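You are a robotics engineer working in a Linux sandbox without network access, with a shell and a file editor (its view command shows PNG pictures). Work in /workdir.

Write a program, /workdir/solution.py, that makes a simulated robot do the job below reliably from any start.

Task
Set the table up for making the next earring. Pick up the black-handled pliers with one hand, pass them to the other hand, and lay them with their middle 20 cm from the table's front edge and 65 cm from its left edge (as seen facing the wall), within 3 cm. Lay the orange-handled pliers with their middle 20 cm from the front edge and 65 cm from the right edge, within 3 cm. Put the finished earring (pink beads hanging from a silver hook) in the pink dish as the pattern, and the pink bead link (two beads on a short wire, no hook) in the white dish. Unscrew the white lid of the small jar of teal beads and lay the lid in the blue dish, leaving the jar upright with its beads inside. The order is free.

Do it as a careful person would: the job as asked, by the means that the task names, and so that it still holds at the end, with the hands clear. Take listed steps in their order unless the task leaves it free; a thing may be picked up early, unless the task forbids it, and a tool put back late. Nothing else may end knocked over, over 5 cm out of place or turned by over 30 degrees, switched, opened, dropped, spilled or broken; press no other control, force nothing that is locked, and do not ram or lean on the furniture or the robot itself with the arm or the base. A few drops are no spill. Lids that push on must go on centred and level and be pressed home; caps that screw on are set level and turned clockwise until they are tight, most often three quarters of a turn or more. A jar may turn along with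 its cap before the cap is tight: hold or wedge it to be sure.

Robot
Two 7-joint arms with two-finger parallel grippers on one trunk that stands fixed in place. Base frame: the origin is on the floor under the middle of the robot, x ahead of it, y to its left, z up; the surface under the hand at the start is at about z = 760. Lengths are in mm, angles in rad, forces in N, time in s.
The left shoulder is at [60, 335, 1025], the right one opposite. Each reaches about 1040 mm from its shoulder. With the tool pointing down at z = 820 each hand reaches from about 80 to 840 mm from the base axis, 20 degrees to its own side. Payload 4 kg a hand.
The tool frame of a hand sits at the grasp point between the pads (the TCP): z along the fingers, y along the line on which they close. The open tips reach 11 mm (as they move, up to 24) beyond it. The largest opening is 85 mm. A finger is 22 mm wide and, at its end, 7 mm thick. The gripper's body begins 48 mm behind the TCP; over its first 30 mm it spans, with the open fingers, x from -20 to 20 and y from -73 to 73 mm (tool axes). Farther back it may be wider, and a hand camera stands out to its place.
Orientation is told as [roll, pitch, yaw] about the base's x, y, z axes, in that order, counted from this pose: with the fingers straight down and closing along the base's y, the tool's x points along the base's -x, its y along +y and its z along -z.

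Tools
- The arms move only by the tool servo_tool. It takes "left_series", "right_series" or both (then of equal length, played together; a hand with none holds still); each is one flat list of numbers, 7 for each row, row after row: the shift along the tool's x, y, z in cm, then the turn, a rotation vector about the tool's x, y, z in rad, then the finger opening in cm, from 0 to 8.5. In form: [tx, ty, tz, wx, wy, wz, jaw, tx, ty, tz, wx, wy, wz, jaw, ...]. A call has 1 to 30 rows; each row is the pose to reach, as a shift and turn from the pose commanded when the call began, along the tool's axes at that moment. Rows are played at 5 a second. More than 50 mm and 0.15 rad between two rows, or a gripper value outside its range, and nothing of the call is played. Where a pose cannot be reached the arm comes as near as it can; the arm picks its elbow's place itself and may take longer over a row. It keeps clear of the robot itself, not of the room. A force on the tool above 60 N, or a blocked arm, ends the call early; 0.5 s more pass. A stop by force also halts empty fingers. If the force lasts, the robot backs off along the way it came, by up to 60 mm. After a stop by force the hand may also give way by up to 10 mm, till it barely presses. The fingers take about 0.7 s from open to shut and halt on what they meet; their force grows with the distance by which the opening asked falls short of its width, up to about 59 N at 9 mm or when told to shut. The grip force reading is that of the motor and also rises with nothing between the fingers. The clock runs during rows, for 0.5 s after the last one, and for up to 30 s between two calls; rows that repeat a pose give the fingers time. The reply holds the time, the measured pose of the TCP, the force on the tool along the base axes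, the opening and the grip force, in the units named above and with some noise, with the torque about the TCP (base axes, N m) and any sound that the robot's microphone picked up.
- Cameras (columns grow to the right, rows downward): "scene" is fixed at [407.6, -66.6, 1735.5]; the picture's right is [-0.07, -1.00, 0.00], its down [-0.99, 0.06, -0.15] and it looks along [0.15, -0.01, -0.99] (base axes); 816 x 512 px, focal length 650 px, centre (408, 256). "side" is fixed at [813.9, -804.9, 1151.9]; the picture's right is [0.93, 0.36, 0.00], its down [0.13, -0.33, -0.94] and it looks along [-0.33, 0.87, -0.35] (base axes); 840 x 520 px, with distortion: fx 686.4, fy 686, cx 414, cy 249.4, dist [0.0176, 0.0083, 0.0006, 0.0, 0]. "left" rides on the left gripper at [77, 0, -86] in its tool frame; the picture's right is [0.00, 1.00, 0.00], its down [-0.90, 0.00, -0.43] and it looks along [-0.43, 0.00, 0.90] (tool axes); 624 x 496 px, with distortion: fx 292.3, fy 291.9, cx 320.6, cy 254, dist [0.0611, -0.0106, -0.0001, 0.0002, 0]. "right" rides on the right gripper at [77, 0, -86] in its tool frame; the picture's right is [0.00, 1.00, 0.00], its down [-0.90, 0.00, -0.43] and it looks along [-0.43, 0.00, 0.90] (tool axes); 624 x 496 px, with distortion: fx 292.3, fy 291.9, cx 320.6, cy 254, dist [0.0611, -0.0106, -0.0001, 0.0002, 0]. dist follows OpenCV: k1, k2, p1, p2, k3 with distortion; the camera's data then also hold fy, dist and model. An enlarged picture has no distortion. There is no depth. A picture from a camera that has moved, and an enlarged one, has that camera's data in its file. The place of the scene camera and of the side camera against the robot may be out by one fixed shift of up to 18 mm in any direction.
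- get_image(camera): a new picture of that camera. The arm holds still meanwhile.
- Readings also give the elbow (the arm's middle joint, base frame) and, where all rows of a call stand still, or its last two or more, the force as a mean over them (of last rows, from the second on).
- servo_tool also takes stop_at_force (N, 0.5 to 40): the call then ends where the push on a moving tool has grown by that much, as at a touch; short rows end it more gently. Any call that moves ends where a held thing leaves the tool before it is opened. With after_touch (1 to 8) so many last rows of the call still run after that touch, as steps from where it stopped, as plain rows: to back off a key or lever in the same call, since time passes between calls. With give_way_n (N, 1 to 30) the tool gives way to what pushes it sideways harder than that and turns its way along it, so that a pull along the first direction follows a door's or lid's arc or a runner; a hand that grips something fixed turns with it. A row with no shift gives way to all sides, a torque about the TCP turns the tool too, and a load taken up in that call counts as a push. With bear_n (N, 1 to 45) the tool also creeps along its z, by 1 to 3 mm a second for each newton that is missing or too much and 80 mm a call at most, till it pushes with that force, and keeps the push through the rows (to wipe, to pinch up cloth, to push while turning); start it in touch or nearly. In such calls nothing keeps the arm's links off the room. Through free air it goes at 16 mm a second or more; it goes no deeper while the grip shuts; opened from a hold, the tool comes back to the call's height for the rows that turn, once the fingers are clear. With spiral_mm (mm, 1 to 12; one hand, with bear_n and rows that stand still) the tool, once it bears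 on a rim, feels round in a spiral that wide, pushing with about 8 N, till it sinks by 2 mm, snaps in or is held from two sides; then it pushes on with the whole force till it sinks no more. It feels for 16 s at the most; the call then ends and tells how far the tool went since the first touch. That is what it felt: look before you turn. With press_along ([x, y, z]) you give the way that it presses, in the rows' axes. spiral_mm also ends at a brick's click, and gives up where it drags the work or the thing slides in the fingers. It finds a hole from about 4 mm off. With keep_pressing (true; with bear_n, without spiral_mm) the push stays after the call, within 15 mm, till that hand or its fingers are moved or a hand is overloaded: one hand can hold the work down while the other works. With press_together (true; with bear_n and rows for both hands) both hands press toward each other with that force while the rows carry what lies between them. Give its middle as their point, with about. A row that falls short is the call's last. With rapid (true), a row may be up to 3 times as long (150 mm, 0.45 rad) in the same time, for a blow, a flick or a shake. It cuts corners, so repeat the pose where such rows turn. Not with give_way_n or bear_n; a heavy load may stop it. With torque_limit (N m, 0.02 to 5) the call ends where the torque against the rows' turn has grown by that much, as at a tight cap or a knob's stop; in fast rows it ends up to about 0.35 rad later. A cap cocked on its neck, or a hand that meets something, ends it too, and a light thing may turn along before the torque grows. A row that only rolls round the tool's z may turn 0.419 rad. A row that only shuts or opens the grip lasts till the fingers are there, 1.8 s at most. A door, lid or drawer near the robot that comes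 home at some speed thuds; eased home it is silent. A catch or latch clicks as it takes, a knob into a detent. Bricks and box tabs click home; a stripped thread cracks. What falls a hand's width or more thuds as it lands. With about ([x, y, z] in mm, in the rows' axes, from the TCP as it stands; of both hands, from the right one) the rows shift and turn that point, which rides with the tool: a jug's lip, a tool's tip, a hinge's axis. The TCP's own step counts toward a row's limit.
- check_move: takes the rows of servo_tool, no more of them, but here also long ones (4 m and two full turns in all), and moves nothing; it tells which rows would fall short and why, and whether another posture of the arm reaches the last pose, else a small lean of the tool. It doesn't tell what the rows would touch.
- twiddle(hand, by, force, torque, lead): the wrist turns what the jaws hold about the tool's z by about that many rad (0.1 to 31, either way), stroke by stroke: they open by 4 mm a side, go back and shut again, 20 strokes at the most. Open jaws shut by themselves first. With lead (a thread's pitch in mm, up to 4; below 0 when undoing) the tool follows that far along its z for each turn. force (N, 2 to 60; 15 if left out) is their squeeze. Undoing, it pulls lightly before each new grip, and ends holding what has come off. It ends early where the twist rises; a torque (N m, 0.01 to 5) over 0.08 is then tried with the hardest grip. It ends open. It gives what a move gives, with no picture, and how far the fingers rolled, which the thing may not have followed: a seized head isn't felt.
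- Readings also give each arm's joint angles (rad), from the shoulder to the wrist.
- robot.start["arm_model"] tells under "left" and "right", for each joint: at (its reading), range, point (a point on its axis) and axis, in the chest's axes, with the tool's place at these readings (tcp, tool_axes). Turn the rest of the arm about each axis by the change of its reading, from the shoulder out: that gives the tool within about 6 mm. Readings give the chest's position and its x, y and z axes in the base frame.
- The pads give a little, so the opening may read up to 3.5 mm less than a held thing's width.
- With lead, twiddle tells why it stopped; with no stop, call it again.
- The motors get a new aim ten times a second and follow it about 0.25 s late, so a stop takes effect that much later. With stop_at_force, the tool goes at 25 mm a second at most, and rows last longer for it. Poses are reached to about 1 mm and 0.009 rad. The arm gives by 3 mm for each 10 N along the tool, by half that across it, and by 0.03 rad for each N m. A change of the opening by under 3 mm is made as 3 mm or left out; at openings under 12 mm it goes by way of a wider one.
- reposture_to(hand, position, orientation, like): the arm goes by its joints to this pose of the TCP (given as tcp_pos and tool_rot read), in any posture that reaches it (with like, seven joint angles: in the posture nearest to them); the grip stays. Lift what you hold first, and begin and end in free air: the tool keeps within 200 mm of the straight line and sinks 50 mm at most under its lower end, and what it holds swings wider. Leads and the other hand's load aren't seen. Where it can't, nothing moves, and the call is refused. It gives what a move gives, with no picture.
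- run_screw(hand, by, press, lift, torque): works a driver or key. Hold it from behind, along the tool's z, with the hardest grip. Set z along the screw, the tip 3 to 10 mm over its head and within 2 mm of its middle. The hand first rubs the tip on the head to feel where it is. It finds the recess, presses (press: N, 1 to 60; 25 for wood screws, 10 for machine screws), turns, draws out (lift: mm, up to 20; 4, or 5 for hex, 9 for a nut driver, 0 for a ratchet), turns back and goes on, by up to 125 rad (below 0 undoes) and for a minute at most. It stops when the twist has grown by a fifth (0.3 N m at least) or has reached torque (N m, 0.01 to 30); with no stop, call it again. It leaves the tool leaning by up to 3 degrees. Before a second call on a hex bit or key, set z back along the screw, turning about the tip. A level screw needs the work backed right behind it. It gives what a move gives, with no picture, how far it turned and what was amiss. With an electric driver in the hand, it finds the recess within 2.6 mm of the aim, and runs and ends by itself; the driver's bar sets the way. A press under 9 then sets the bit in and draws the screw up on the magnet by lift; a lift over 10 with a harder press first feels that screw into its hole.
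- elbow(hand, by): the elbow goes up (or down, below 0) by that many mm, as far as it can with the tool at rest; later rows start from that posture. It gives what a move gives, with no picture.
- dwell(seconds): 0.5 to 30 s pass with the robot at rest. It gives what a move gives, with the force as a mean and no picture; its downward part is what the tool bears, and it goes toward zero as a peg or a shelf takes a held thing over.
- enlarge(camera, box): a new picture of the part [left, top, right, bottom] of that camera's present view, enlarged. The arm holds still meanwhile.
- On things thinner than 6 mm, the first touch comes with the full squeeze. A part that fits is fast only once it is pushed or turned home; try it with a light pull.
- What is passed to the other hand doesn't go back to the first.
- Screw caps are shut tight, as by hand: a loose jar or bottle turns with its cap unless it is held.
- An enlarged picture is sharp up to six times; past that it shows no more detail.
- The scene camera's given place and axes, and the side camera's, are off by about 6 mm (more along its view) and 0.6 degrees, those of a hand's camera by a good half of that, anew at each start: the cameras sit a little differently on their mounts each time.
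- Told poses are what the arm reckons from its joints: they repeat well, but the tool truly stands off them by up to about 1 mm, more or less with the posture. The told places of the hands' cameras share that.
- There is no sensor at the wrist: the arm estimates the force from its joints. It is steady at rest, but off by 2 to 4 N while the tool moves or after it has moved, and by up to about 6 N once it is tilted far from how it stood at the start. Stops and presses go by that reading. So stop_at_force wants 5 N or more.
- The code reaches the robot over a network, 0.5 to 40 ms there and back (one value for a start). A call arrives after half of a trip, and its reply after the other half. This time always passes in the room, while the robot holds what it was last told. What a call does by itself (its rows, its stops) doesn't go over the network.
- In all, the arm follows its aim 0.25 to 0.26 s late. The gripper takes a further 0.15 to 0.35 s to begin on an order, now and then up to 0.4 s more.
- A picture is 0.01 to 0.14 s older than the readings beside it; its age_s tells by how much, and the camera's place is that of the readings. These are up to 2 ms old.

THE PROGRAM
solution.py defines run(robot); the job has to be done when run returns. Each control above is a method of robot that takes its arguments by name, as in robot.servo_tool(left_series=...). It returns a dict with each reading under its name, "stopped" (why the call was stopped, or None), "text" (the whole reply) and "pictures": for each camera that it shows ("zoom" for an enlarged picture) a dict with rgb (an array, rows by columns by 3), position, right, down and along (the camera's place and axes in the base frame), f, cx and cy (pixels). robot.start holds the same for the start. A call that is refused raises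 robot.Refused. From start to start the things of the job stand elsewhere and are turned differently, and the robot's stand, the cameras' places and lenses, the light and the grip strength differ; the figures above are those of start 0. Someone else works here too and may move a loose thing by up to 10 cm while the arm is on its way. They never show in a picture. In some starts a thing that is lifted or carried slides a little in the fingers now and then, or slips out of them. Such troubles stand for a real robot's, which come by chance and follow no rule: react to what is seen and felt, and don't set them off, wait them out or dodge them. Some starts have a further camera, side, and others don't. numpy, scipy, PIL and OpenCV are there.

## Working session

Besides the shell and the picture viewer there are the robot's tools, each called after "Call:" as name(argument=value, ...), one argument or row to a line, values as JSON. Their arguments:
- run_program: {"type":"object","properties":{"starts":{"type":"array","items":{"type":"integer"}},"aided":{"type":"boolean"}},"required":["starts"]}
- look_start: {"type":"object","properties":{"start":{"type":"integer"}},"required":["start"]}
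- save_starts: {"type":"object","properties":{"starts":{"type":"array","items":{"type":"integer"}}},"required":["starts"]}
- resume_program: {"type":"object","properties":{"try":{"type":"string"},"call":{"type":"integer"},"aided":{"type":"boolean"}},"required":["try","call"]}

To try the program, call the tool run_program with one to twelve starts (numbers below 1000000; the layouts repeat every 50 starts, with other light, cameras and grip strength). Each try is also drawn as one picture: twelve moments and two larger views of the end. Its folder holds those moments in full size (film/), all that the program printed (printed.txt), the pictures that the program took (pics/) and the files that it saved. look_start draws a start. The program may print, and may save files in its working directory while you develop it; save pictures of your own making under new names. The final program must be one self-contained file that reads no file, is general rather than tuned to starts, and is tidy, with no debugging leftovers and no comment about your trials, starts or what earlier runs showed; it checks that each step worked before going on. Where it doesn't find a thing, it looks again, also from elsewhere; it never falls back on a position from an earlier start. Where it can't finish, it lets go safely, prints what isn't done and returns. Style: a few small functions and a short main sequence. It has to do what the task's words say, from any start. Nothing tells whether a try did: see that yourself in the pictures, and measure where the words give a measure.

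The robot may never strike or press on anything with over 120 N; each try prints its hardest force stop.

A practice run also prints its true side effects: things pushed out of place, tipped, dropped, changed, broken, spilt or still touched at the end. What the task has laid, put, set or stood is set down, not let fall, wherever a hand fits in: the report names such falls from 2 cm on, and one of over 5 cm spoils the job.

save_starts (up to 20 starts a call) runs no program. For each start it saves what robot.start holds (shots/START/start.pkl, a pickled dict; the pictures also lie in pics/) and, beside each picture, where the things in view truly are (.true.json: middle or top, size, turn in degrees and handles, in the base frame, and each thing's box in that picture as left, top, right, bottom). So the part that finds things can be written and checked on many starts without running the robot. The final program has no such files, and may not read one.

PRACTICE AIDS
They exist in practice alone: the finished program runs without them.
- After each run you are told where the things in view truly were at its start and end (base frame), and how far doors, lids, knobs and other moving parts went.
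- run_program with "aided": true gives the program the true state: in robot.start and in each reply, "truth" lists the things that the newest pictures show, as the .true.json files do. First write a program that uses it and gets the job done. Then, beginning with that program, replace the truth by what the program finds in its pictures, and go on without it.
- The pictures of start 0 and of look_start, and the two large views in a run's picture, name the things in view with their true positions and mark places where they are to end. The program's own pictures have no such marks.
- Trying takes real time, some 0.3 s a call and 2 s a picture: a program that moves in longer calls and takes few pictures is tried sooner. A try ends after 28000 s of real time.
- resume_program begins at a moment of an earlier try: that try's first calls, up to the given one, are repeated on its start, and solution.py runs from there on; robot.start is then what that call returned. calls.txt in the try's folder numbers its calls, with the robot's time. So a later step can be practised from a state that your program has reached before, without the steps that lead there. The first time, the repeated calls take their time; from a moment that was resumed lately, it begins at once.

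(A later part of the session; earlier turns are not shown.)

```bash
cd /workdir; cat dev/p5_handle.py; cat dev/p6_steps.py
```

```text
# ---------------------------------------------------------------- taking and putting

# A way to hold a thing: the pads' lowest corner in the thing's own frame, the hand's heading against the
# thing's yaw, its tilt, the width between the pads, and the opening with which the hand comes and goes.
Hold = namedtuple("Hold", "corner turn tilt width opening")
# A hand with such a hold, with the thing at `xy`, turned by `yaw` and `lift` over the table.
Plan = namedtuple("Plan", "cost arm hold xy yaw lift")
YAWS = np.linspace(-np.pi, np.pi, 24, endpoint=False)


def hand_pose(hold, xy, yaw, lift):
    axes = attitude(yaw + hold.turn, hold.tilt)
    corner = above(placed(hold.corner[:2], xy, yaw), lift + hold.corner[2])
    return corner - axes @ [-11, 0, tip_reach(hold.width)], axes


def bead_holds(name):
    """The link is taken by its waist, the earring by the bead away from its hook; the steeper, the surer."""
    bead = np.array([-3.0 if name == "earring" else 0.0, 0.0])
    for end, skew in itertools.product((0, np.pi), (0, 0.25, -0.25, 0.5, -0.5, 0.75, -0.75)):
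        leans = [(0.35, 3.0), (0.55, 1.3), (0.75, 0.2), (0.95, -0.8)]
        leans += [(0.0, 5.0), (0.15, 5.0)] if end or name == "link" else [(0.0, 17.0)]
        for tilt, ahead in leans:
            corner = (*(bead - ahead * unit(end + skew)), 0)
            yield 1.3 * tilt + 1.2 * abs(skew), Hold(corner, end + skew, tilt, 5.7, 14 + 10 * abs(skew))


def handle_hold(name, side, index, toward_nose, tilt, depth=0.0):
    """Pliers are taken by one handle."""
    handle = PLIERS[name].handle * [1, side] - [0, side * (name == "orange pliers")]
    turn = bearing(handle[index - 1] - handle[index + 1]) + np.pi * (not toward_nose)
    return Hold((*(handle[index] - (0.75 - tilt) * 15 * unit(turn)), -depth), turn, tilt, 10.0, 26.0)


def pliers_holds(name):
    for side, index, toward_nose, tilt in itertools.product((1, -1), (8, 10), (True, False), (0.3, 0.55, 0.75)):
        yield 0.4 * tilt, handle_hold(name, side, index, toward_nose, tilt)


def outline(name):
    """Points that cover a thing, in its own plane."""
    if name in PLIERS:
        half = along([(PLIERS[name].nose, 5), (0, 0), *PLIERS[name].handle], 40)
        lines = np.concatenate([half, half * [1, -1]])
    else:
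        lines = np.concatenate([unit(YAWS).T * radius for radius in (6, 17)])
    return np.concatenate([lines + 5 * unit(angle) for angle in YAWS[::4]])


def carried_solids(arm):
    if arm.load is None:
        return []
    name, hold = arm.load
    position, axes = hand_pose(hold, np.zeros(2), 0.0, 0.0)
    cube = np.array(list(itertools.product((-5, 5), (-5, 5), (-3, 14))))
    points = above(outline(name), 0)[:, None] + cube
    return list(arm.position + (points - position) @ axes @ arm.axes.T)


def approach(plan):
    """The poses to look from, to hover at and to work at."""
    position, axes = hand_pose(*plan[2:])
    point = above(placed(plan.hold.corner[:2], plan.xy, plan.yaw), plan.lift)
    sight = sight_pose(point, attitude(plan.yaw + plan.hold.turn, min(plan.hold.tilt, 0.75)))
    return plan.arm.ducked(*sight), plan.arm.ducked(position + CARRY * UP, axes), (position, axes)


def choose(bench, plans, inertia):
    """The cheapest plan within reach, counting what the hand would come near and how far it has to turn."""
    crowding = bench.ground.crowding(plans[0].xy, bench.places)
    points = {opening: box_points(hand_boxes(opening), 7).reshape(-1, 3) for opening in {p.hold.opening for p in plans}}

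    def cost(plan):
        position, axes = hand_pose(*plan[2:])
        heading = plan.yaw + plan.hold.turn
        awkward = 0.08 * wrap(heading - plan.arm.outward(position)) ** 2
        sight = approach(plan)[0]
        shift = inertia * (not alike(sight, plan.arm.pose)) + min(np.linalg.norm(sight[0] - plan.arm.position) / 2000, 0.2)
        return plan.cost + awkward + shift + crowding(position + points[plan.hold.opening] @ axes.T)

    for plan in sorted((p._replace(cost=cost(p)) for p in plans), key=lambda p: p.cost):
        position, axes = hand_pose(*plan[2:])
        clear = np.allclose(plan.arm.ducked(position + 20 * UP, axes)[0][:2], position[:2])
        if clear and all(plan.arm.posture(*pose)[1] > 0.12 for pose in approach(plan)):
            log('plan %.2f' % plan.cost, plan.arm.name, np.round(plan.hold.corner, 1), np.round(plan.hold[1:], 2), np.round(plan.xy, 1), round(np.degrees(plan.yaw)))  #DEV
            return plan
    raise Trouble("no way to reach it")


def line_up(bench, plans, watched):
    """Plans, looks again from the planned approach, and plans anew, till the plan stands; then hovers."""
    for attempt in range(5):
        plan = choose(bench, plans(), inertia=0.6 * attempt)
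        sight, hover, work = approach(plan)
        if attempt and alike(sight, plan.arm.pose):
            plan.arm.jaw = plan.arm.jaw if plan.arm.load else plan.hold.opening
            plan.arm.move(*hover)
            return plan
        bench.bring(plan.arm, sight, then=[hover, work])
        if watched is None:
            bench.glance(plan.arm, plan.xy)
        elif not bench.spot(plan.arm, watched, bench.places[watched].xy):
            bench.find(watched, [plan.arm] if plan.arm.load else None)
    raise Trouble("things keep moving")


def close_on(arm, width):
    arm.grip(max(width - 9, 2.5))
    if not arm.holds(width):
        raise Trouble("the fingers closed on nothing")


def pick(bench, name, holds, arm_costs):
    """Takes the thing from the table; gives the arm that has it."""
    def plans():
        seen = bench.places[name]
        return [Plan(cost + extra, arm, hold, seen.xy, seen.yaw, 0.0)
                for cost, hold in holds for arm, extra in arm_costs.items()]

    plan = line_up(bench, plans, name)
    arm, hold = plan.arm, plan.hold
    growth = tip_reach(hold.width) - tip_reach(hold.opening)
    if arm.lower(hand_pose(*plan[2:])[0] - growth * UP) > 14:
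        raise Trouble("something is in the way")
    arm.rise(growth + 0.3)
    close_on(arm, hold.width)
    arm.load = (name, hold)
    bench.ground.erase(placed(outline(name), plan.xy, plan.yaw))
    arm.rise(CARRY)
    return arm


def release(bench, plan):
    arm, (name, _) = plan.arm, plan.arm.load
    arm.load = None
    arm.grip(plan.hold.opening)
    bench.places[name] = Seen(plan.xy, plan.yaw, 1.0)
    arm.rise(CARRY)


def set_down(bench, plan):
    """Lowers the load till it or the fingers touch, and lets go there."""
    dangling = 12 * (plan.arm.load[0] == "earring")
    if plan.arm.lower(hand_pose(*plan[2:])[0]) > 12 + dangling:
        raise Trouble("something is in the way")
    plan.arm.rise(0.6)
    release(bench, plan)


def layings(bench, name, goal, slack):
    """Poses (cost, xy, yaw) that bring the thing's middle to within `slack` of the goal."""
    crowding = bench.ground.crowding(goal, bench.places)
    offsets = [np.zeros(2)] + [share * slack * unit(a) for share, step in ((0.5, 4), (1, 2)) for a in YAWS[::step]]
    middle, points = PLIERS[name].middle if name in PLIERS else (0, 0), outline(name)
    for yaw, offset in itertools.product(YAWS, offsets):
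        xy = goal + offset - placed(middle, 0, yaw)
        yield 0.25 * (offset @ offset) / slack ** 2 + 2 * crowding(above(placed(points, xy, yaw), 0)), xy, yaw


def lay(bench, arm, goal, slack):
    """Lays the arm's load on free table at the goal."""
    name, hold = arm.load
    set_down(bench, line_up(bench, lambda: [Plan(cost, arm, hold, xy, yaw, -hold.corner[2] * (hold.corner[2] < 0))
                                            for cost, xy, yaw in layings(bench, name, goal, slack)], None))


def set_aside(bench, arm):
    """Lays the arm's load where both hands can reach it."""
    lay(bench, arm, bench.table_point(260, 760, 1), 90)


def over_dish(bench, arm, dish, lift, middle=(0, 0)):
    """Brings the arm's load over the middle of a dish."""
    _, hold = arm.load
    holds = [hold._replace(tilt=tilt) for tilt in {hold.tilt, 0.15, 0.35, 0.55, 0.75}]
    return line_up(bench, lambda: [
        Plan(2 * abs(h.tilt - hold.tilt), arm, h, bench.places[dish].xy - placed(middle, 0, yaw), yaw, lift)
        for h in holds for yaw in YAWS], dish)


# ---------------------------------------------------------------- the steps
# Each step first looks whether its part of the job stands done and says so; if not, it makes one try.

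def in_dish(bench, arm, dish):
    """Whether two pink beads lie in the dish under this arm's camera."""
    xy = bench.places[dish].xy
    pairs = bead_pairs(bench.close_up(arm, bench.picture(arm), above(xy, DISH_FLOOR), 90), xy)
    log('in dish', [(n, (s.xy - xy).round(1).tolist(), round(float(s.score), 2)) for n, s in pairs])  #DEV
    return any(np.linalg.norm(seen.xy - xy) < 30 for _, seen in pairs)


def sort_beads(bench, name):
    dish = BEADS[name]
    if name in bench.history and in_dish(bench, bench.find(dish), dish):
        return True
    bench.history.pop(name, None)
    if dish not in bench.places:
        bench.find(dish)
    bench.find(name)

    def reaches(arm):
        xy = bench.places[dish].xy
        return any(all(arm.posture(above(xy, height), attitude(arm.outward(xy), tilt))[1] > 0.15 for height in (20, 150))
                   for tilt in (0.15, 0.35, 0.75))

    arm = pick(bench, name, list(bead_holds(name)), {arm: 0 if reaches(arm) else 3 for arm in bench.arms})
    if not reaches(arm):
        set_aside(bench, arm)
        return False
    set_down(bench, over_dish(bench, arm, dish, DISH_FLOOR, middle=(5 * (name == "earring"), 0)))
    bench.history[name] = "sorted"
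    return False


def slide_dish(bench, dish, goal):
    """Draws an empty dish a little away from a goal, with the fingertips inside it."""
    hold = Hold((-11, 0, 8), 0, 0.0, 20, 20)
    xy = bench.places[dish].xy
    distance = min(75 - np.linalg.norm(xy - goal), 41)
    crowding = bench.ground.crowding(xy, {n: s for n, s in bench.places.items() if n != dish})
    rim = above(DISH_RADIUS * unit(YAWS).T, 0)

    def cost(yaw):
        end = xy + distance * unit(yaw)
        return crowding(rim + [*end, 0]) - np.linalg.norm(end - goal) / 10

    way = min(YAWS, key=cost)
    plan = line_up(bench, lambda: [Plan(0, arm, hold._replace(tilt=0.2), bench.places[dish].xy, yaw, 0.0)
                                   for arm in bench.arms for yaw in (way, way + np.pi)], dish)
    if np.linalg.norm(plan.xy - xy) > 8:
        return
    arm, (position, _) = plan.arm, hand_pose(*plan[2:])
    arm.move(position + 30 * UP)
    if arm.move(position, step=3, stop_at_force=6):
        raise Trouble("something is in the dish")
    bench.history[dish] = "slid"
    arm.move(position + np.r_[(distance + 11) * unit(way), 0], step=4)
    arm.move(position + np.r_[distance * unit(way), 0])
    arm.rise(CARRY)
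    bench.find(dish)


def make_room(bench, name, goal):
    """Looks at the goal, and slides a dish that stands on it just far enough."""
    bench.glance(bench.look(goal), goal)
    room = min(cost for cost, _, _ in layings(bench, name, goal, 12))
    log('room %.2f' % room)  #DEV
    for dish in DISHES:
        if room > 1 and dish in bench.places and dish not in bench.history:
            if np.linalg.norm(bench.places[dish].xy - goal) < 65:
                slide_dish(bench, dish, goal)


def hand_over(bench, giver):
    """The other hand takes the pliers by their free handle, in the air; gives that hand's arm."""
    name, given = giver.load
    taker, lift = bench.other(giver), CARRY
    hold = handle_hold(name, -np.sign(given.corner[1]), 5, False, 0.65, depth=3)._replace(opening=32.0)
    place = bench.table_point(230, 750, 1)

    def room(yaw):
        xy = place - placed(PLIERS[name].middle, 0, yaw)
        poses = [(giver, hand_pose(given, xy, yaw, lift))] + [(taker, p) for p in approach(Plan(0, taker, hold, xy, yaw, lift))]
        return min(arm.posture(*pose)[1] for arm, pose in poses) - 0.1 * abs(wrap(yaw + giver.side * np.pi / 2))

    yaw = max(YAWS, key=room)
    xy = place - placed(PLIERS[name].middle, 0, yaw)
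    bench.bring(giver, hand_pose(given, xy, yaw, lift))
    sight, hover, work = approach(Plan(0, taker, hold, xy, yaw, lift))
    taker.travel(*sight, then=[hover, work])
    seen = fit_pliers(View(bench.picture(taker), place, 110, 0.6, lift + 7), name, xy, yaw)
    log('in hand', (seen.xy - xy).round(1), np.degrees(wrap(seen.yaw - yaw)).round(1), seen.score)  #DEV
    if seen.score < 0.35 or not giver.holds(given.width):
        raise Trouble("the pliers are not where the hand should have them")
    position, axes = hand_pose(hold, seen.xy, seen.yaw, lift)
    taker.jaw = hold.opening
    taker.move(position + 45 * (UP - axes[:, 2]) / 2, axes)
    if taker.move(position, step=4, stop_at_force=6):
        raise Trouble("the second hand met something")
    close_on(taker, hold.width)
    giver.load, taker.load = None, (name, hold)
    bench.history[name] = taker
    giver.grip(given.opening)
    giver.move(giver.position - 70 * giver.axes[:, 2])
    return taker


def lay_pliers(bench, name, side, passing=False):
    goal = bench.table_point(200, 650, side)
    taker = bench.history.get(name)
    if taker:
        bench.find(name)
        seen = bench.places[name]
        log('pliers off by', (placed(PLIERS[name].middle, seen.xy, seen.yaw) - goal).round(1))  #DEV
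        if np.linalg.norm(placed(PLIERS[name].middle, seen.xy, seen.yaw) - goal) < 17:
            return True
    make_room(bench, name, goal)
    bench.find(name)
    if passing and not taker:
        holds = [(0, handle_hold(name, handle, index, True, 0.75)) for handle in (1, -1) for index in (11, 12)]
        arm = hand_over(bench, pick(bench, name, holds, {bench.arms[1]: 0, bench.arms[0]: 1}))
    else:
        arms = [taker] if passing else bench.arms
        arm = pick(bench, name, list(pliers_holds(name)), {arm: 0.2 * (arm.side != side) for arm in arms})
        bench.history[name] = arm
    lay(bench, arm, goal, 12)
    return False


JAR_HOLD = Hold((-5.5, 0, 2), 0, 0.95, 46.0, 66.0)
LID_HOLD = Hold((-2, 0, 3), 0, 0.6, 45.0, 57.0)
STROKE = np.linspace(-0.5, 0.5, 10)


def hold_jar(bench):
    """One hand takes the jar low down, from a side that leaves the other hand room to turn the lid."""
    def turnable(arm, xy, yaw):
        plans = [Plan(0, arm, LID_HOLD, xy, yaw + np.pi + turn, JAR_HEIGHT - LID_HEIGHT) for turn in STROKE[::3]]
        return min(arm.posture(*pose)[1] for plan in plans for pose in approach(plan)[1:]) > 0.1

    def plans():
        xy = bench.places["jar"].xy
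        return [Plan(0 if turnable(bench.other(arm), xy, yaw) else 20, arm, JAR_HOLD, xy, yaw, 0.0)
                for arm in bench.arms for yaw in YAWS]

    plan = line_up(bench, plans, "jar")
    if plan.arm.move(hand_pose(*plan[2:])[0], step=4.5, stop_at_force=6):
        raise Trouble("something is in the way")
    close_on(plan.arm, JAR_HOLD.width)
    return plan


def unscrew(bench):
    """Turns the lid stroke by stroke till a light pull lifts it; gives the arm that then has it."""
    held = hold_jar(bench)
    arm, middle, lift = bench.other(held.arm), held.yaw + np.pi, JAR_HEIGHT - LID_HEIGHT

    def stroke(xy, lift):
        return [hand_pose(LID_HOLD, xy, middle + turn, lift) for turn in STROKE]

    sight = sight_pose(above(held.xy, lift), attitude(middle, LID_HOLD.tilt))
    arm.travel(*sight, then=stroke(held.xy, lift)[::3])
    picture = bench.picture(arm)
    lids = find_lids(dict(picture, free=np.ones_like(picture["free"])), held.xy, 45, JAR_HEIGHT)
    log('lid', [((s.xy - held.xy).round(1), s.score) for s in lids])  #DEV
    if not lids or np.linalg.norm(lids[0].xy - held.xy) > 12:
        raise Trouble("the lid is not where it should be")
    position, axes = stroke(lids[0].xy, lift)[0]
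    arm.jaw = LID_HOLD.opening
    arm.move(position + 35 * UP, axes)
    if arm.move(position, step=4, stop_at_force=6):
        raise Trouble("the hand met something over the lid")
    for count in range(24):
        poses = stroke(lids[0].xy, lift + 0.4 * count)
        close_on(arm, LID_HOLD.width)
        offset = arm.position - poses[0][0]
        arm.play([(position + offset, axes, arm.jaw) for position, axes in poses[1:]])
        if not arm.move(arm.position + 14 * UP, step=1.5, stop_at_force=8) and arm.holds(LID_HOLD.width):
            arm.load = ("lid", LID_HOLD)
            bench.history["jar"] = "open"
            arm.move(arm.position + 20 * UP - 30 * arm.axes[:, 2])
            arm.move(arm.position - np.r_[110 * unit(middle), 0])
            return arm
        arm.grip(LID_HOLD.opening)
        arm.play([(position, axes, arm.jaw) for position, axes in poses[::-1]])
    raise Trouble("the lid does not come off")


def lid_in_dish(bench, arm):
    xy = bench.places["blue dish"].xy
    picture = bench.picture(arm)
    lids = find_lids(picture, xy, 45, DISH_FLOOR + LID_HEIGHT)
    log('lid in dish', [((s.xy - xy).round(1), s.score) for s in lids])  #DEV
    return any(np.linalg.norm(seen.xy - xy) < 20 for seen in lids)


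def move_lid(bench):
    if "jar" in bench.history:
        if lid_in_dish(bench, bench.find("blue dish")):
            return True
        bench.find("lid")
        holds = [(tilt, Hold((*(-(2 if tilt > 0.5 else 7) * unit(turn)), 0), turn, tilt, 45.0, 57.0))
                 for turn in YAWS for tilt in (0.3, 0.6)]
        arm = pick(bench, "lid", holds, dict.fromkeys(bench.arms, 0))
    else:
        bench.find("blue dish")
        bench.find("jar")
        arm = unscrew(bench)
    plan = over_dish(bench, arm, "blue dish", DISH_FLOOR + 12)
    arm.lower(hand_pose(*plan[2:])[0])
    release(bench, plan._replace(hold=plan.hold._replace(opening=50.0)))
    return False


STEPS = {
    "put the earring in the pink dish": lambda bench: sort_beads(bench, "earring"),
    "put the bead link in the white dish": lambda bench: sort_beads(bench, "link"),
    "lay the orange pliers": lambda bench: lay_pliers(bench, "orange pliers", -1),
    "pass and lay the black pliers": lambda bench: lay_pliers(bench, "black pliers", 1, passing=True),
    "unscrew the lid and lay it in the blue dish": move_lid}


# ---------------------------------------------------------------- the job

def clear_hands(bench):
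    """Sets down whatever is still held and brings both hands out of the way."""
    for arm in sorted(bench.arms, key=lambda arm: -arm.position[2]):
        if arm.load and arm.holds(arm.load[1].width):
            set_aside(bench, arm)
        elif arm.load:
            bench.places[arm.load[0]] = Seen(arm.position[:2], 0.0, 0.0)
        arm.load = None
        bench.park(arm)
    return True


def attempt(bench, step):
    try:
        return step(bench)
    except (Trouble, bench.robot.Refused) as trouble:
        log('TROUBLE', trouble)  #DEV
        print('trouble:', str(trouble)[:70])  #DEV
        return None


def persist(bench, step, tries):
    """Repeats a step till it finds its part done; after a trouble the hands are cleared first."""
    for _ in range(tries):
        done = attempt(bench, step)
        if done:
            return True
        if done is None and not any(attempt(bench, clear_hands) for _ in range(3)):
            break
    return False


def run(robot):
    bench = Bench(robot)
    survey(bench)
    for name, step in STEPS.items():
        if ONLY and not any(word in name for word in ONLY): continue  #DEV
        log('=====', name)  #DEV
        if not persist(bench, step, 4):
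            print("Not done:", name)
    persist(bench, clear_hands, 1)
```

```bash
cd /workdir; cat dev/p2_vision.py; cat dev/p3_find.py
```

```text
# ---------------------------------------------------------------- pictures

def project(picture, points):
    """Pixel (column, row) of base-frame points."""
    rays = points - picture["position"]
    flat = np.stack([rays @ picture["right"], rays @ picture["down"]], -1)
    flat /= np.maximum(rays @ picture["along"], 1.0)[..., None]
    k1, k2 = picture.get("dist", (0, 0))[:2]
    r2 = np.minimum((flat ** 2).sum(-1, keepdims=True), 3.0)
    focal = [picture["f"], picture.get("fy", picture["f"])]
    return flat * (1 + k1 * r2 + k2 * r2 ** 2) * focal + [picture["cx"] - 0.5, picture["cy"] - 0.5]


def remount(picture, mount):
    """The picture with its camera shifted along its own axes and rolled by `mount`."""
    axes = np.stack([picture["right"], picture["down"], picture["along"]], 1)
    right, down, _ = (axes @ Rotation.from_euler("z", mount[3]).as_matrix()).T
    return dict(picture, position=picture["position"] + axes @ mount[:3], right=right, down=down)


def uncovered(picture, solids):
    """Mask of the pixels that these convex solids, given as sets of points, leave free."""
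    free = np.ones(picture["rgb"].shape[:2], np.uint8)
    for points in solids:
        if np.all((points - picture["position"]) @ picture["along"] > 1):
            cv2.fillConvexPoly(free, cv2.convexHull(project(picture, points).astype(np.int32)), 0)
    return free


def pad_outline(opening, side):
    """The rounded end of a pad's inner face, in the tool frame."""
    arc = np.linspace(0, np.pi, 40)
    x = PAD_CORNER * np.cos(arc) + np.sign(np.cos(arc)) * (11 - PAD_CORNER)
    z = tip_reach(opening) - PAD_CORNER * (1 - np.sin(arc))
    return np.stack([x, np.full(40, side * opening / 2), z], 1)


def pad_pixels(picture, side):
    """Pixels of the dark pad face in an enlarged picture of a fingertip."""
    grey = cv2.GaussianBlur(picture["rgb"].mean(2), (0, 0), 1.2)
    dark, light = np.percentile(grey, [4, 75])
    labels, _ = ndimage.label(ndimage.binary_opening(grey < dark + 0.22 * (light - dark), iterations=3))
    sizes = np.bincount(labels.ravel())[1:]
    return np.argwhere(labels == 1 + np.argmax(sizes))[:, ::-1]


def fit_mount(pictures, position, axes, opening):
    """The camera's correction that puts both fingertips where they are seen."""
    def extremes(pixels, side):
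        return np.array([pixels[:, 1].min(), (side * pixels[:, 0]).min()])

    seen = {side: extremes(pad_pixels(p, side), side) - 0.5 for side, p in pictures.items()}

    def errors(mount):
        return np.concatenate([
            extremes(project(remount(p, mount), position + pad_outline(opening, side) @ axes.T), side) - seen[side]
            for side, p in pictures.items()])

    return least_squares(errors, np.zeros(4), x_scale=[1, 1, 1, 0.01]).x


class View:
    """A square of one level over the table as seen from above: rows run along x, columns along y.

    `tone` holds the logarithm of each colour against that of the bare table."""

    def __init__(self, picture, centre, radius, cell, height):
        steps = np.arange(-radius, radius + cell / 2, cell)
        self.cell, self.corner = cell, np.asarray(centre[:2]) - radius
        self.xy = centre[:2] + np.stack(np.meshgrid(steps, steps, indexing="ij"), -1)
        pixels = project(picture, above(self.xy, height)).astype(np.float32)
        free = picture.get("free", np.ones(picture["rgb"].shape[:2], np.uint8))
        self.valid = cv2.remap(free, pixels, None, cv2.INTER_NEAREST) > 0
        shrink = picture["f"] * cell / (picture["position"][2] - TABLE)
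        rgb = cv2.GaussianBlur(picture["rgb"].astype(np.float32), (0, 0), max(0.4 * shrink, 0.5))
        self.tone = np.log(cv2.remap(rgb, pixels, None, cv2.INTER_LINEAR, borderMode=cv2.BORDER_REPLICATE) + 8)
        self.tone -= table_tone(picture["rgb"][free > 0])
        self.tone[~self.valid] = 0

    def mix(self, red, green, blue):
        return self.tone @ np.float32([red, green, blue])

    def sample(self, image, xy):
        index = np.moveaxis((xy - self.corner) / self.cell, -1, 0)
        return ndimage.map_coordinates(image, index, order=1, mode="nearest")

    def near(self, xy, radius):
        return np.linalg.norm(self.xy - xy[:2], axis=-1) < radius


def table_tone(pixels):
    """The table is the commonest of the brighter colours."""
    tones = np.log(pixels.reshape(-1, 3)[::7].astype(np.float32) + 8)
    grey = tones.mean(1)
    return np.median(tones[grey > np.percentile(grey, 40)], 0)


# ---------------------------------------------------------------- recognising things

DEBUG = False  #DEV
Seen = namedtuple("Seen", "xy yaw score")
Pliers = namedtuple("Pliers", "handle nose middle colour")

# Pliers lie with the pivot at the origin and the nose along x; `handle` is the left one's centre line.
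PLIERS = {
    "black pliers": Pliers(along([(-25, 20), (-34.5, 30), (-43.5, 36.5), (-53.5, 41.2), (-63.5, 44), (-74.5, 45.4),
                                  (-83, 45.2)], 16), 30, (-32, -8), (-0.33, -0.33, -0.33, 0.6)),
    "orange pliers": Pliers(along([(-17, 11.8), (-27, 13.4), (-37, 17.5), (-47, 22), (-57, 25.8), (-67, 28),
                                   (-77, 28.8), (-83, 28.4)], 16), 37, (-26, -4), (1.0, -0.4, -0.6, 0.4))}
# The earring's hook from its hinge, which is 8 mm from the middle of the two beads.
HOOK = along([(3.5, 0), (8, 0), (10.5, 3), (13.8, 4.5), (16.6, 3.2), (17.4, -0.4), (16, -7.4), (17.5, -14.5)], 30)
BEADS = {"earring": "pink dish", "link": "white dish"}
DISHES = ("pink dish", "white dish", "blue dish")
DISH_RADIUS, DISH_HEIGHT, DISH_FLOOR = 39.5, 23.0, 3.0
LID_RADIUS, LID_HEIGHT, JAR_HEIGHT = 22.3, 12.0, 61.0


def blur(image, sigma):
    return cv2.GaussianBlur(np.asarray(image, np.float32), (0, 0), sigma)


def grain(picture):
    """The size of a pixel on the table."""
    return float(np.clip((picture["position"][2] - TABLE) / picture["f"], 0.6, 1.5))


def peaks(view, score, least, apart):
    """The best places of a score map, as indices."""
    tops = np.argwhere((score > least) & (score == ndimage.maximum_filter(score, int(apart / view.cell))))
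    return sorted(map(tuple, tops), key=lambda k: -score[k])[:12]


def table_corner(picture, guess, side, radius):
    """The table's front corner on this side: where it is brighter than the floor along both edges."""
    view = View(picture, guess, radius + 150, 1.5, 0)
    light, inner = view.mix(0.33, 0.33, 0.33), ndimage.binary_erosion(view.valid, iterations=6)
    steps = []
    for axis, sign in ((0, 1), (1, -side)):
        step = sign * ndimage.gaussian_filter(light, 1.5, order=np.eye(2, dtype=int)[axis]) * inner
        inward = 1 if axis else -side
        mean = ndimage.uniform_filter1d(np.tanh(step / 0.1), 81, axis=1 - axis, origin=-40 * inward)
        steps.append(np.maximum(mean, 0))
    score = steps[0] * steps[1] * view.near(guess, radius)
    best = np.unravel_index(np.argmax(score), score.shape)
    log('corner', side, view.xy[best].round(1), score[best])  #DEV
    return view.xy[best] if score[best] > 0.05 else None


def rings(view, radius, least):
    """Circles of this radius, scored by the share of their rim that shows as a sharp edge."""
    tone = blur(view.tone, 0.7)
    slope = cv2.Sobel(tone, cv2.CV_32F, 0, 1) + 1j * cv2.Sobel(tone, cv2.CV_32F, 1, 0)
    inner = ndimage.binary_erosion(view.valid, iterations=4)
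    if not inner.any():
        return []
    energy = (np.abs(slope) ** 2).sum(2)
    window = int(5 / view.cell) | 3
    crest = energy - ndimage.minimum_filter(energy, window)
    crest /= ndimage.maximum_filter(energy, window) + 3 * np.median(energy[inner]) + 0.002
    edges = (slope ** 2).sum(2) / (energy + 1e-9) * np.sqrt(crest) * inner
    span = np.arange(-int(radius / view.cell) - 3, int(radius / view.cell) + 4) * view.cell
    offsets = span[:, None] + 1j * span
    rim = np.exp(-((np.abs(offsets) - radius) / max(view.cell, 1.0)) ** 2)
    kernel = rim * np.exp(2j * np.angle(offsets)) / rim.sum()
    score = sum(cv2.filter2D(np.float32(part(edges)), -1, np.float32(part(kernel)), borderType=cv2.BORDER_CONSTANT)
                for part in (np.real, np.imag))
    return [Seen(view.xy[k], 0.0, score[k]) for k in peaks(view, score, least, radius)]


def glaze(view, xy, inner, outer):
    """The colour of a pale, ring-shaped patch: pink, blue, white or None."""
    tones = view.tone[view.near(xy, outer) & ~view.near(xy, inner) & view.valid]
    if len(tones) < 30 or np.percentile(tones.max(1), 12) < -0.75:
        return None
    red, green, blue = np.median(tones, 0)
    if DEBUG: print('     glaze', xy, np.round([red - green, blue - red, green, np.percentile(tones.max(1), 12)], 2))  #DEV
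    if abs(red - green) < 0.07:
        return "white" if abs(blue - red) < 0.17 else None
    return "pink" if 0.07 < red - green < 0.35 else "blue" if blue - red > 0.07 else None


def find_dishes(picture, centre, radius):
    view = View(picture, centre, radius, grain(picture), DISH_HEIGHT)
    return [(f"{glaze(view, ring.xy, 28, 38)} dish", ring) for ring in rings(view, DISH_RADIUS, 0.42)]


def find_lids(picture, centre, radius, height):
    view = View(picture, centre, radius, grain(picture), height)
    return [ring for ring in rings(view, LID_RADIUS, 0.45) if glaze(view, ring.xy, 0, 19) == "white"
            and view.mix(0, 1, 0)[view.near(ring.xy, 19)].mean() > -0.05]


def shows_teal(picture, xy):
    """Whether teal beads are seen in the lower half of a jar that stands here."""
    foot = above(xy + 17 * unit(np.arange(12) * np.pi / 6).T, 3)
    jar = uncovered(picture, [np.r_[foot, foot + 30 * UP]]) == 0
    tones = np.log(blur(picture["rgb"], 0.7)[jar] + 8) - table_tone(picture["rgb"][picture["free"] > 0])
    return np.sum((tones @ [-1, 0.5, 0.5] > 0.055) & (tones[:, 1] < -0.1)) > 0.04 * len(tones)


def pliers_marks(kind):
    """Points on the handles (weight above 0) and beside them (below 0)."""
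    handle = PLIERS[kind].handle
    across = np.gradient(handle, axis=0) @ [[0, 1], [-1, 0]]
    across /= np.linalg.norm(across, axis=1, keepdims=True)
    offsets, weights = (0, -2.5, 2.5, -8, 8, -12, 12), (1 / 3,) * 3 + (-1 / 4,) * 4
    points = np.concatenate([handle + offset * across for offset in offsets])
    return np.concatenate([points, points * [1, -1]]), np.tile(np.repeat(weights, len(handle)), 2) / (2 * len(handle))


def handle_colour(view, kind):
    *mix, least = PLIERS[kind].colour
    return np.clip((view.mix(*mix) - least) / 0.4, 0, 1)


def fit_pliers(view, kind, xy, yaw):
    """The pliers' pose, starting from a rough one."""
    points, weights = pliers_marks(kind)
    evidence, pose = handle_colour(view, kind), np.r_[xy, 50 * yaw]
    for sigma in (4.0, 1.2):
        image = blur(evidence, sigma / view.cell)
        fit = minimize(lambda p: -view.sample(image, placed(points, p[:2], p[2] / 50)) @ weights, pose,
                       method="Nelder-Mead", options=dict(initial_simplex=pose + sigma * np.eye(4, 3), xatol=0.05))
        pose = fit.x
    return Seen(pose[:2], wrap(pose[2] / 50), -fit.fun)


def find_pliers(picture, centre, radius, kind):
    view = View(picture, centre, radius, 2.5, 7)
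    evidence = blur(handle_colour(view, kind), 0.8)
    points, weights = pliers_marks(kind)
    yaws, scores = np.linspace(-np.pi, np.pi, 48, endpoint=False), []
    for yaw in yaws:
        kernel = np.zeros((65, 65), np.float32)
        np.add.at(kernel, tuple(np.rint(placed(points + [50, 0], 0, yaw) / view.cell + 32).astype(int).T), weights)
        scores.append(cv2.filter2D(evidence, -1, kernel, borderType=cv2.BORDER_CONSTANT))
    best, fine = yaws[np.argmax(scores, 0)], View(picture, centre, radius, grain(picture), 7)
    fits = [fit_pliers(fine, kind, view.xy[k] + 50 * unit(best[k]), best[k])
            for k in peaks(view, np.max(scores, 0), 0.25, 50)[:4]]
    return sorted((f for f in fits if f.score > 0.58), key=lambda f: -f.score)


def pinkness(view):
    """How much pinker than its surroundings each place is."""
    pink, stride = view.mix(0.5, -1, 0.5), max(int(2 / view.cell), 1)
    ground = ndimage.median_filter(pink[::stride, ::stride], int(18 / (stride * view.cell)) | 1)
    return pink - cv2.resize(ground, pink.shape[::-1])


def pink_specks(picture, centre, radius):
    """Places that may be two pink beads side by side on plain ground, the likeliest first."""
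    view = View(picture, centre, radius, 1.0, 3)
    pink = blur(pinkness(view), 1.0) * (blur(view.mix(0, -1, 1), 1.5) > -0.03)
    pair = np.max([np.minimum(view.sample(pink, view.xy + 3 * unit(a)), view.sample(pink, view.xy - 3 * unit(a)))
                   for a in np.arange(6) * np.pi / 6], 0)
    mottled = blur(np.abs(view.tone - blur(view.tone, 3)).max(2) > 0.1, 11)
    plain = np.clip(6 * ((0.55 if grain(picture) < 1.2 else 0.33) - mottled), 0, 1)
    score = np.minimum(blur(pair, 0.7), pink * 1.5) * plain
    return [Seen(view.xy[k], 0.0, score[k]) for k in peaks(view, score, 0.03, 16)]


def bead_pairs(picture, centre):
    """Earrings and links in a close picture; an earring's yaw points from its beads to its hinge."""
    view = View(picture, centre, 42, 0.2, 2.8)
    pink = blur(pinkness(view), 2)
    beads = ndimage.binary_closing(ndimage.binary_opening(pink > 0.09, iterations=3), iterations=5)
    light = view.mix(0.33, 0.33, 0.33)
    wire = np.clip(blur(np.abs(blur(light, 0.8) - blur(light, 4)), 3) / 0.05 - 0.3, 0, 1)
    wire *= ndimage.binary_erosion(view.valid, iterations=10) & ~ndimage.binary_dilation(beads, iterations=5)
    hue = blur(view.tone - light[..., None], 3)
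    motley = np.abs(hue - blur(hue, 15)).max(2) > 0.04
    labels, count = ndimage.label(beads)
    found = []
    for label in range(1, count + 1):
        cells = view.xy[labels == label]
        spread, axes = np.linalg.eigh(np.cov(cells.T))
        width, length = np.sqrt(spread)
        if DEBUG: print('     blob', cells.mean(0), len(cells) * .04, width, length)  #DEV
        if not (0.8 < width < 1.9 and 2.5 < length < 4.1):
            continue
        xy, axis = cells.mean(0), bearing(axes[:, 1])
        loops = view.sample(wire, placed(list(itertools.product((-9, -8, 8, 9), (-1, 1))), xy, axis)).mean()
        if DEBUG: print('     loops', loops)  #DEV
        if loops < 0.25 or motley[view.near(xy, 24) & ~view.near(xy, 8)].mean() > 0.25:
            continue
        score, yaw = max((view.sample(wire, placed(HOOK * [1, flip], xy + 8 * unit(yaw), yaw + fold)).mean(), yaw)
                         for yaw in (axis, axis + np.pi) for flip in (1, -1) for fold in np.arange(-2.2, 2.2, 0.04))
        found.append(("earring" if score > 0.5 else "link", Seen(xy, wrap(yaw), score)))
    return found


def recognise(name, picture, centre, radius):
    """Where the thing may be in this picture, the likeliest place first."""
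    if name in PLIERS:
        return find_pliers(picture, centre, radius, name)
    if name in DISHES:
        return [seen for kind, seen in find_dishes(picture, centre, radius) if kind == name]
    if name in BEADS:
        return pink_specks(picture, centre, radius)
    return find_lids(picture, centre, radius, JAR_HEIGHT if name == "jar" else LID_HEIGHT)
```

```bash
cd /workdir; cat dev/p4_bench.py; cat dev/brief.sh dev/lg.sh dev/ed.py dev/build.py dev/pv.py dev/crop.py; ls
```

```text
# ---------------------------------------------------------------- the table and what is on it

CARRY = 85.0
CAMERA, SIGHT = np.array([77.0, 0.0, -86.0]), np.array([-0.174, 0.0, 0.985])


def sight_pose(point, axes):
    """The pose at carrying height from which the hand's camera sees the point just past the fingers."""
    ray, camera = axes @ SIGHT, axes @ CAMERA
    return point + ray * (CARRY + 25 + camera[2]) / ray[2] - camera, axes


def disc(radius):
    return cv2.getStructuringElement(cv2.MORPH_ELLIPSE, (2 * radius + 1,) * 2)


class Ground:
    """A map, in cells of 1 mm, of how high the things seen by the hands' cameras may be."""
    ORIGIN = np.array([-400, -1400])

    def __init__(self):
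        self.heights = np.zeros((2000, 2800), np.uint8)

    def patch(self, centre, radius):
        x, y = np.rint(centre[:2]).astype(int) - self.ORIGIN
        return self.heights[x - radius:x + radius + 1, y - radius:y + radius + 1]

    def note(self, picture, centre, rounds):
        view = View(picture, np.rint(centre), 170, 1.0, 3)
        inner = ndimage.binary_erosion(view.valid, iterations=5)
        tone = np.where(view.valid[..., None], view.tone, 0)
        marks = np.abs(tone - blur(tone, 2)).max(2) > 0.07
        coloured = np.uint8(np.ptp(blur(tone, 1), axis=2) > 0.25) & (tone.max(2) > -0.9)
        bulky = cv2.morphologyEx(coloured, cv2.MORPH_OPEN, disc(9))
        heights = np.max([4 * marks, 12 * (coloured | (tone.max(2) < -0.9)), 65 * bulky], 0)
        for xy in rounds:
            heights[view.near(xy, DISH_RADIUS + 6)] = 0
        self.patch(centre, 170)[inner] = heights[inner]

    def erase(self, points):
        for xy in points:
            self.patch(xy, 6)[:] = 0

    def crowding(self, centre, places):
        """A function that tells how much a set of points near `centre` gets in the way of things."""
        guess = self.patch(centre, 260).astype(np.float32)
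        corner = np.rint(centre[:2]) - 260
        xy = corner + np.moveaxis(np.indices(guess.shape), 0, -1)
        sure = np.minimum(guess, 20)
        for name, seen in places.items():
            r = np.linalg.norm(xy - seen.xy, axis=-1)
            if name in DISHES:
                sure[r < 41] = np.interp(r[r < 41], [25, 38], [DISH_FLOOR, DISH_HEIGHT])
            elif name == "jar":
                sure[r < 24] = JAR_HEIGHT
        layers = np.stack([cv2.dilate(image, disc(margin)) for image, margin in
                           ((sure, 1), (sure, 4), (sure, 10), (guess, 6))], -1)

        def cost(points):
            points = points[points[:, 2] < TABLE + 70]
            x, y = np.clip(np.rint(points[:, :2] - corner).astype(int), 0, 520).T
            depth = (layers[x, y] - np.maximum(points[:, 2:] - TABLE, 0)).max(0, initial=0)
            return np.minimum(depth / 8, 1) @ [3.0, 0.8, 0.2, 0.3]
        return cost


class Bench:
    """The robot at its table, and where the things were last seen."""

    def __init__(self, robot):
        readings = dict(robot.start)
        self.robot = robot
        self.arms = [Arm(robot, name, readings) for name in ("left", "right")]
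        self.ground = Ground()
        self.corners, self.places, self.history = {}, {}, {}

    def other(self, arm):
        return self.arms[arm is self.arms[0]]

    def table_point(self, from_front, from_side, side):
        """The point this far from the front edge and from the left (1) or right (-1) edge."""
        inward = bearing(self.corners[-side] - self.corners[side])
        return self.corners[side] + from_side * unit(inward) + from_front * unit(inward + side * np.pi / 2)

    def withdraw(self, arm):
        """Frees an empty hand from whatever is between its fingers and lifts it."""
        if arm.load is None and arm.read("grip_force") > 3:
            arm.grip(min(arm.read("opening") + 14, OPEN))
        if arm.position[2] < TABLE + CARRY + 10:
            arm.rise(TABLE + CARRY + 25 - arm.position[2])

    def park(self, arm):
        position = np.array([430.0, 50 + 520 * arm.side, 1040])
        if np.linalg.norm(arm.position - position) > 20:
            self.withdraw(arm)
            arm.jaw = arm.jaw if arm.load else OPEN
            arm.travel(position, attitude(1.2 * arm.side, 0.44))

    def bring(self, arm, pose, then=()):
        """Makes way for this arm and brings it to a pose over the table."""
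        self.park(self.other(arm))
        self.withdraw(arm)
        arm.jaw = arm.jaw if arm.load else OPEN
        arm.travel(*pose, then=then)

    def picture(self, arm, enlarged=None):
        """What the hand's camera sees, or the part `enlarged` of that; the hands are masked out."""
        if enlarged is None:
            picture = self.robot.get_image(camera=arm.name)["pictures"][arm.name]
        else:
            picture = self.robot.enlarge(camera=arm.name, box=[int(b) for b in enlarged])["pictures"]["zoom"]
        picture = remount(picture, arm.mount)
        solids = arm.solids()[:13] + self.other(arm).solids() + carried_solids(arm)
        picture = dict(picture, free=uncovered(picture, solids))
        keep(picture)  #DEV
        return picture

    def close_up(self, arm, picture, point, size):
        """An enlarged picture of `size` round a point of the hand's present picture."""
        half = size * picture["f"] / ((point - picture["position"]) @ picture["along"]) * np.array([0.63, 0.5])
        centre = np.clip(project(picture, point), half, picture["rgb"].shape[1::-1] - half)
        return self.picture(arm, [*(centre - half), *(centre + half)])

    def glance(self, arm, xy):
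        """Takes a picture and notes the dishes and the clutter round `xy`."""
        picture = self.picture(arm)
        dishes = [(name, seen) for name, seen in find_dishes(picture, xy, 190) if name in DISHES]
        self.places.update(dishes[::-1])
        self.ground.note(picture, xy, [seen.xy for _, seen in dishes])
        log('glance', arm.name, xy.round(), [(n, s.xy.round(1).tolist(), round(float(s.score), 2)) for n, s in dishes])  #DEV
        return picture

    def look_pose(self, arm, xy, least_tilt=0.0):
        """A pose to look from; toward the back, where tall things stand, the hand leans in from the front."""
        if xy[0] > self.corners[1][0] + 520:
            least_tilt = max(least_tilt, 0.55)
        options = itertools.product((0, 0.6, -0.6, 1.2, -1.2, 1.8, -1.8), (0.35, 0.55, 0.75, 0.95, 1.1))
        for turn, tilt in sorted(options, key=lambda option: 0.2 * abs(option[0]) + option[1]):
            pose = arm.ducked(*sight_pose(above(xy, 0), attitude(arm.outward(xy) + turn, tilt)))
            if tilt >= least_tilt and arm.posture(*pose)[1] > 0.12:
                return pose
        return None

    def look(self, xy, arms=None, least_tilt=0.0):
        """Brings the handiest camera over a place; gives its arm."""
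        def effort(arm):
            return np.linalg.norm(arm.shoulder[:2] - xy) - 150 * (arm.position[2] < 1020)

        for arm in sorted(arms or self.arms, key=effort):
            pose = self.look_pose(arm, xy, least_tilt)
            if pose:
                self.bring(arm, pose)
                return arm
        return None

    def spot(self, arm, name, xy):
        """The thing, if the hand's camera shows it from where it is."""
        picture = self.glance(arm, xy)
        found = recognise(name, picture, xy, 190)
        if name in BEADS:
            specks = [s for s in found if s.score > 0.085 or s.score > 0.04 and np.linalg.norm(s.xy - xy) < 12]
            found = self.tell_beads(arm, picture, name, sorted(specks, key=lambda s: np.linalg.norm(s.xy - xy)))
        elif name == "jar":
            found = [seen for seen in found if shows_teal(picture, seen.xy)]
        log('spot', name, [(s.xy.round(1).tolist(), round(np.degrees(s.yaw)), round(float(s.score), 2)) for s in found])  #DEV
        if found:
            self.places[name] = found[0]
        return found[0] if found else None

    def tell_beads(self, arm, picture, name, specks):
        """Enlarges the specks till one is the thing; once the other pair of beads is sorted, any pair left is."""
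        filled = [self.places[dish].xy for other, dish in BEADS.items() if other != name and other in self.history]
        for speck in [s for s in specks if all(np.linalg.norm(s.xy - xy) > DISH_RADIUS for xy in filled)][:4]:
            pairs = bead_pairs(self.close_up(arm, picture, above(speck.xy, 3), 76), speck.xy)
            pairs = {name if filled else kind: seen for kind, seen in pairs
                     if all(np.linalg.norm(seen.xy - xy) > DISH_RADIUS for xy in filled)}
            self.places.update(pairs)
            if name in pairs:
                return [pairs[name]]
        return []

    def overview(self):
        """The fixed camera's picture, with the empty hands out of its way."""
        for arm in self.arms:
            if arm.load is None:
                self.park(arm)
        picture = self.robot.get_image(camera="scene")["pictures"]["scene"]
        keep(picture)  #DEV
        return picture

    def leads(self, name):
        """Places to look for a thing: where it was, where the fixed camera suggests, then all over."""
        if name in self.places:
            yield self.places[name].xy
        for seen in recognise(name, self.overview(), self.table_point(380, 750, 1), 560)[:4]:
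            yield seen.xy
        for from_side, from_front in itertools.product((640, 860, 420, 1080), (180, 390, 600)):
            yield self.table_point(from_front, from_side, 1)

    def find(self, name, arms=None):
        """Looks at the thing from close by; gives the arm whose camera is then over it."""
        for xy in self.leads(name):
            for _ in range(3):
                arm = self.look(xy, arms, least_tilt=0.75 * (name == "jar"))
                seen = arm and self.spot(arm, name, xy)
                if not seen:
                    break
                if np.linalg.norm(seen.xy - xy) < 60:
                    return arm
                xy = seen.xy
        self.places.pop(name, None)
        raise Trouble(f"the {name} was not found")


def calibrate(bench, arm, corner):
    """Checks the hand's camera against its fingertips, seen before bare table; gives a picture of the corner."""
    axes = attitude(arm.side * np.pi / 2, 0.44)
    for from_front, from_side in ((135, 70), (135, 150), (160, 230), (135, 70)):
        arm.travel(above(corner + [from_front, -from_side * arm.side], 235) - axes @ CAMERA, axes)
        picture, opening = bench.picture(arm), float(arm.read("opening"))
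        tips = {side: bench.close_up(arm, picture, arm.position + arm.axes @ [0, side * opening / 2, 11], 34)
                for side in (-1, 1)}
        mount = fit_mount(tips, arm.position, arm.axes, opening)
        log('mount', mount)  #DEV
        if np.all(np.abs(mount) < [10, 10, 20, 0.025]):
            arm.mount = mount
            break
    return remount(picture, arm.mount)


def survey(bench):
    """Measures the table's front corners with the hands' cameras, and takes stock of the things."""
    for arm in bench.arms:
        bench.park(arm)
    for arm in bench.arms:
        arm.mount = np.zeros(4)
        rough = table_corner(bench.picture(arm), np.array([300.0, 50 + 750 * arm.side]), arm.side, 220)
        if rough is None:
            raise Trouble("the table's corner was not found")
        exact = table_corner(calibrate(bench, arm, rough), rough, arm.side, 40)
        bench.corners[arm.side] = rough if exact is None else exact
        bench.park(arm)
    for arm in bench.arms:
        arm.cabinet = bench.table_point(CABINET_FRONT, 750, 1)[0]
    picture = bench.overview()
    for name in (*DISHES, *PLIERS, "jar"):
        for seen in recognise(name, picture, bench.table_point(380, 750, 1), 560)[:1]:
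            bench.places[name] = seen
    log('stock', {n: s.xy.round().tolist() for n, s in bench.places.items()})  #DEV
    return True
#!/bin/bash
# brief.sh RUN section : plans, grips, touches and troubles only
/workdir/dev/lg.sh $1 "$2" | grep -E "^(=====|plan|TROUBLE|repost|lid|spot|in |pliers|room)|TOUCH|stopped|jaw [0-9.]+ ([1-9][0-9]|[5-9])" | sed -E 's/ T \[[^]]*\]//; s/stopped in row/row/; s/; the commanded.*//' | awk '{k=$0; if($0~/jaw/){split($0,a,"jaw "); k=int(a[2]) $2} if(k!=p||$0~/TOUCH|row/)print; p=k}' | cut -c1-${C:-130}
#!/bin/bash
# lg.sh RUNDIR-glob section-regex [lines]
f=$(ls -d /workdir/runs/$1*/log.txt | head -1)
awk -v pat="$2" '/^=====/{on=($0~pat)} on||pat=="" {print}' $f | sed -E 's/\[ +/[/g; s/ +\]/]/g; s/ +/ /g; s/\. / /g; s/\.\]/]/g; s/stopped in row ([0-9]+) \([a-z ]+\): the force on the tool changed by as much as was asked.*got/TOUCH \1/' | cut -c1-${W:-190}
def sub(f,a,b):
    s=open(f).read(); assert s.count(a)==1,(f,s.count(a),a); open(f,'w').write(s.replace(a,b))
def between(f,a,b,new):
    s=open(f).read(); i=s.index(a); j=s.index(b,i) if b else len(s); open(f,'w').write(s[:i]+new+s[j:])
F1,F2,F3,F4,F5,F6='p1_motion.py p2_vision.py p3_find.py p4_bench.py p5_handle.py p6_steps.py'.split()
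import sys,os
only=[a for a in sys.argv[1:] if a!='final']
s=''.join(open(f'/workdir/dev/{f}').read() for f in sorted(os.listdir('/workdir/dev')) if f[0]=='p' and f[1].isdigit() and f.endswith('.py'))
if 'final' in sys.argv:
    s=''.join(l for l in s.splitlines(True) if '#DEV' not in l)
    while '\n\n\n\n' in s: s=s.replace('\n\n\n\n','\n\n\n')
else: s=s.replace('ONLY = []','ONLY = %r'%only)
open('/workdir/solution.py','w').write(s); compile(s,'s','exec'); print(len(s.splitlines()),'lines')
import sys,glob,pickle,cv2,numpy as np
sys.path.insert(0,'/workdir/dev')
from util import save,montage,small
def getp(run,k):
    p=pickle.load(open(glob.glob(f'/workdir/runs/{run}*/p{int(k):03d}.pkl')[0],'rb'))
    p['rgb']=cv2.imdecode(p['rgb'],1)
    if 'free' in p: p['free']=cv2.imdecode(p['free'],0)
    return p
if __name__=='__main__':
    ims=[]; run=sys.argv[1]
    for k in sys.argv[3:]:
        if ':' in k: run,k=k.split(':')
        p=getp(run,k); im=p['rgb'].copy()
        if 'free' in p: im[cv2.morphologyEx(p['free'],cv2.MORPH_GRADIENT,np.ones((2,2)))>0]=(255,255,0)
        cv2.putText(im,k,(5,25),0,.8,(255,0,0),2); ims.append(small(im,float(sys.argv[2])))
    save('a',montage(ims,min(len(ims),int(1900/ims[0].shape[1]))))
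import sys
from pv import *
# crop.py x0 y0 x1 y1 zoom run:k ...
x0,y0,x1,y1=map(int,sys.argv[1:5]); z=float(sys.argv[5]); ims=[]
for k in sys.argv[6:]:
    if ':' in k: run,k=k.split(':')
    im=cv2.resize(getp(run,k)['rgb'][y0:y1,x0:x1],None,fx=z,fy=z,interpolation=cv2.INTER_CUBIC); cv2.putText(im,k,(5,25),0,.8,(255,0,0),2); ims.append(im)
save('a',montage(ims,min(len(ims),int(1900/ims[0].shape[1]))))
dev
pics
runs
shots
solution.py
start0
view
```

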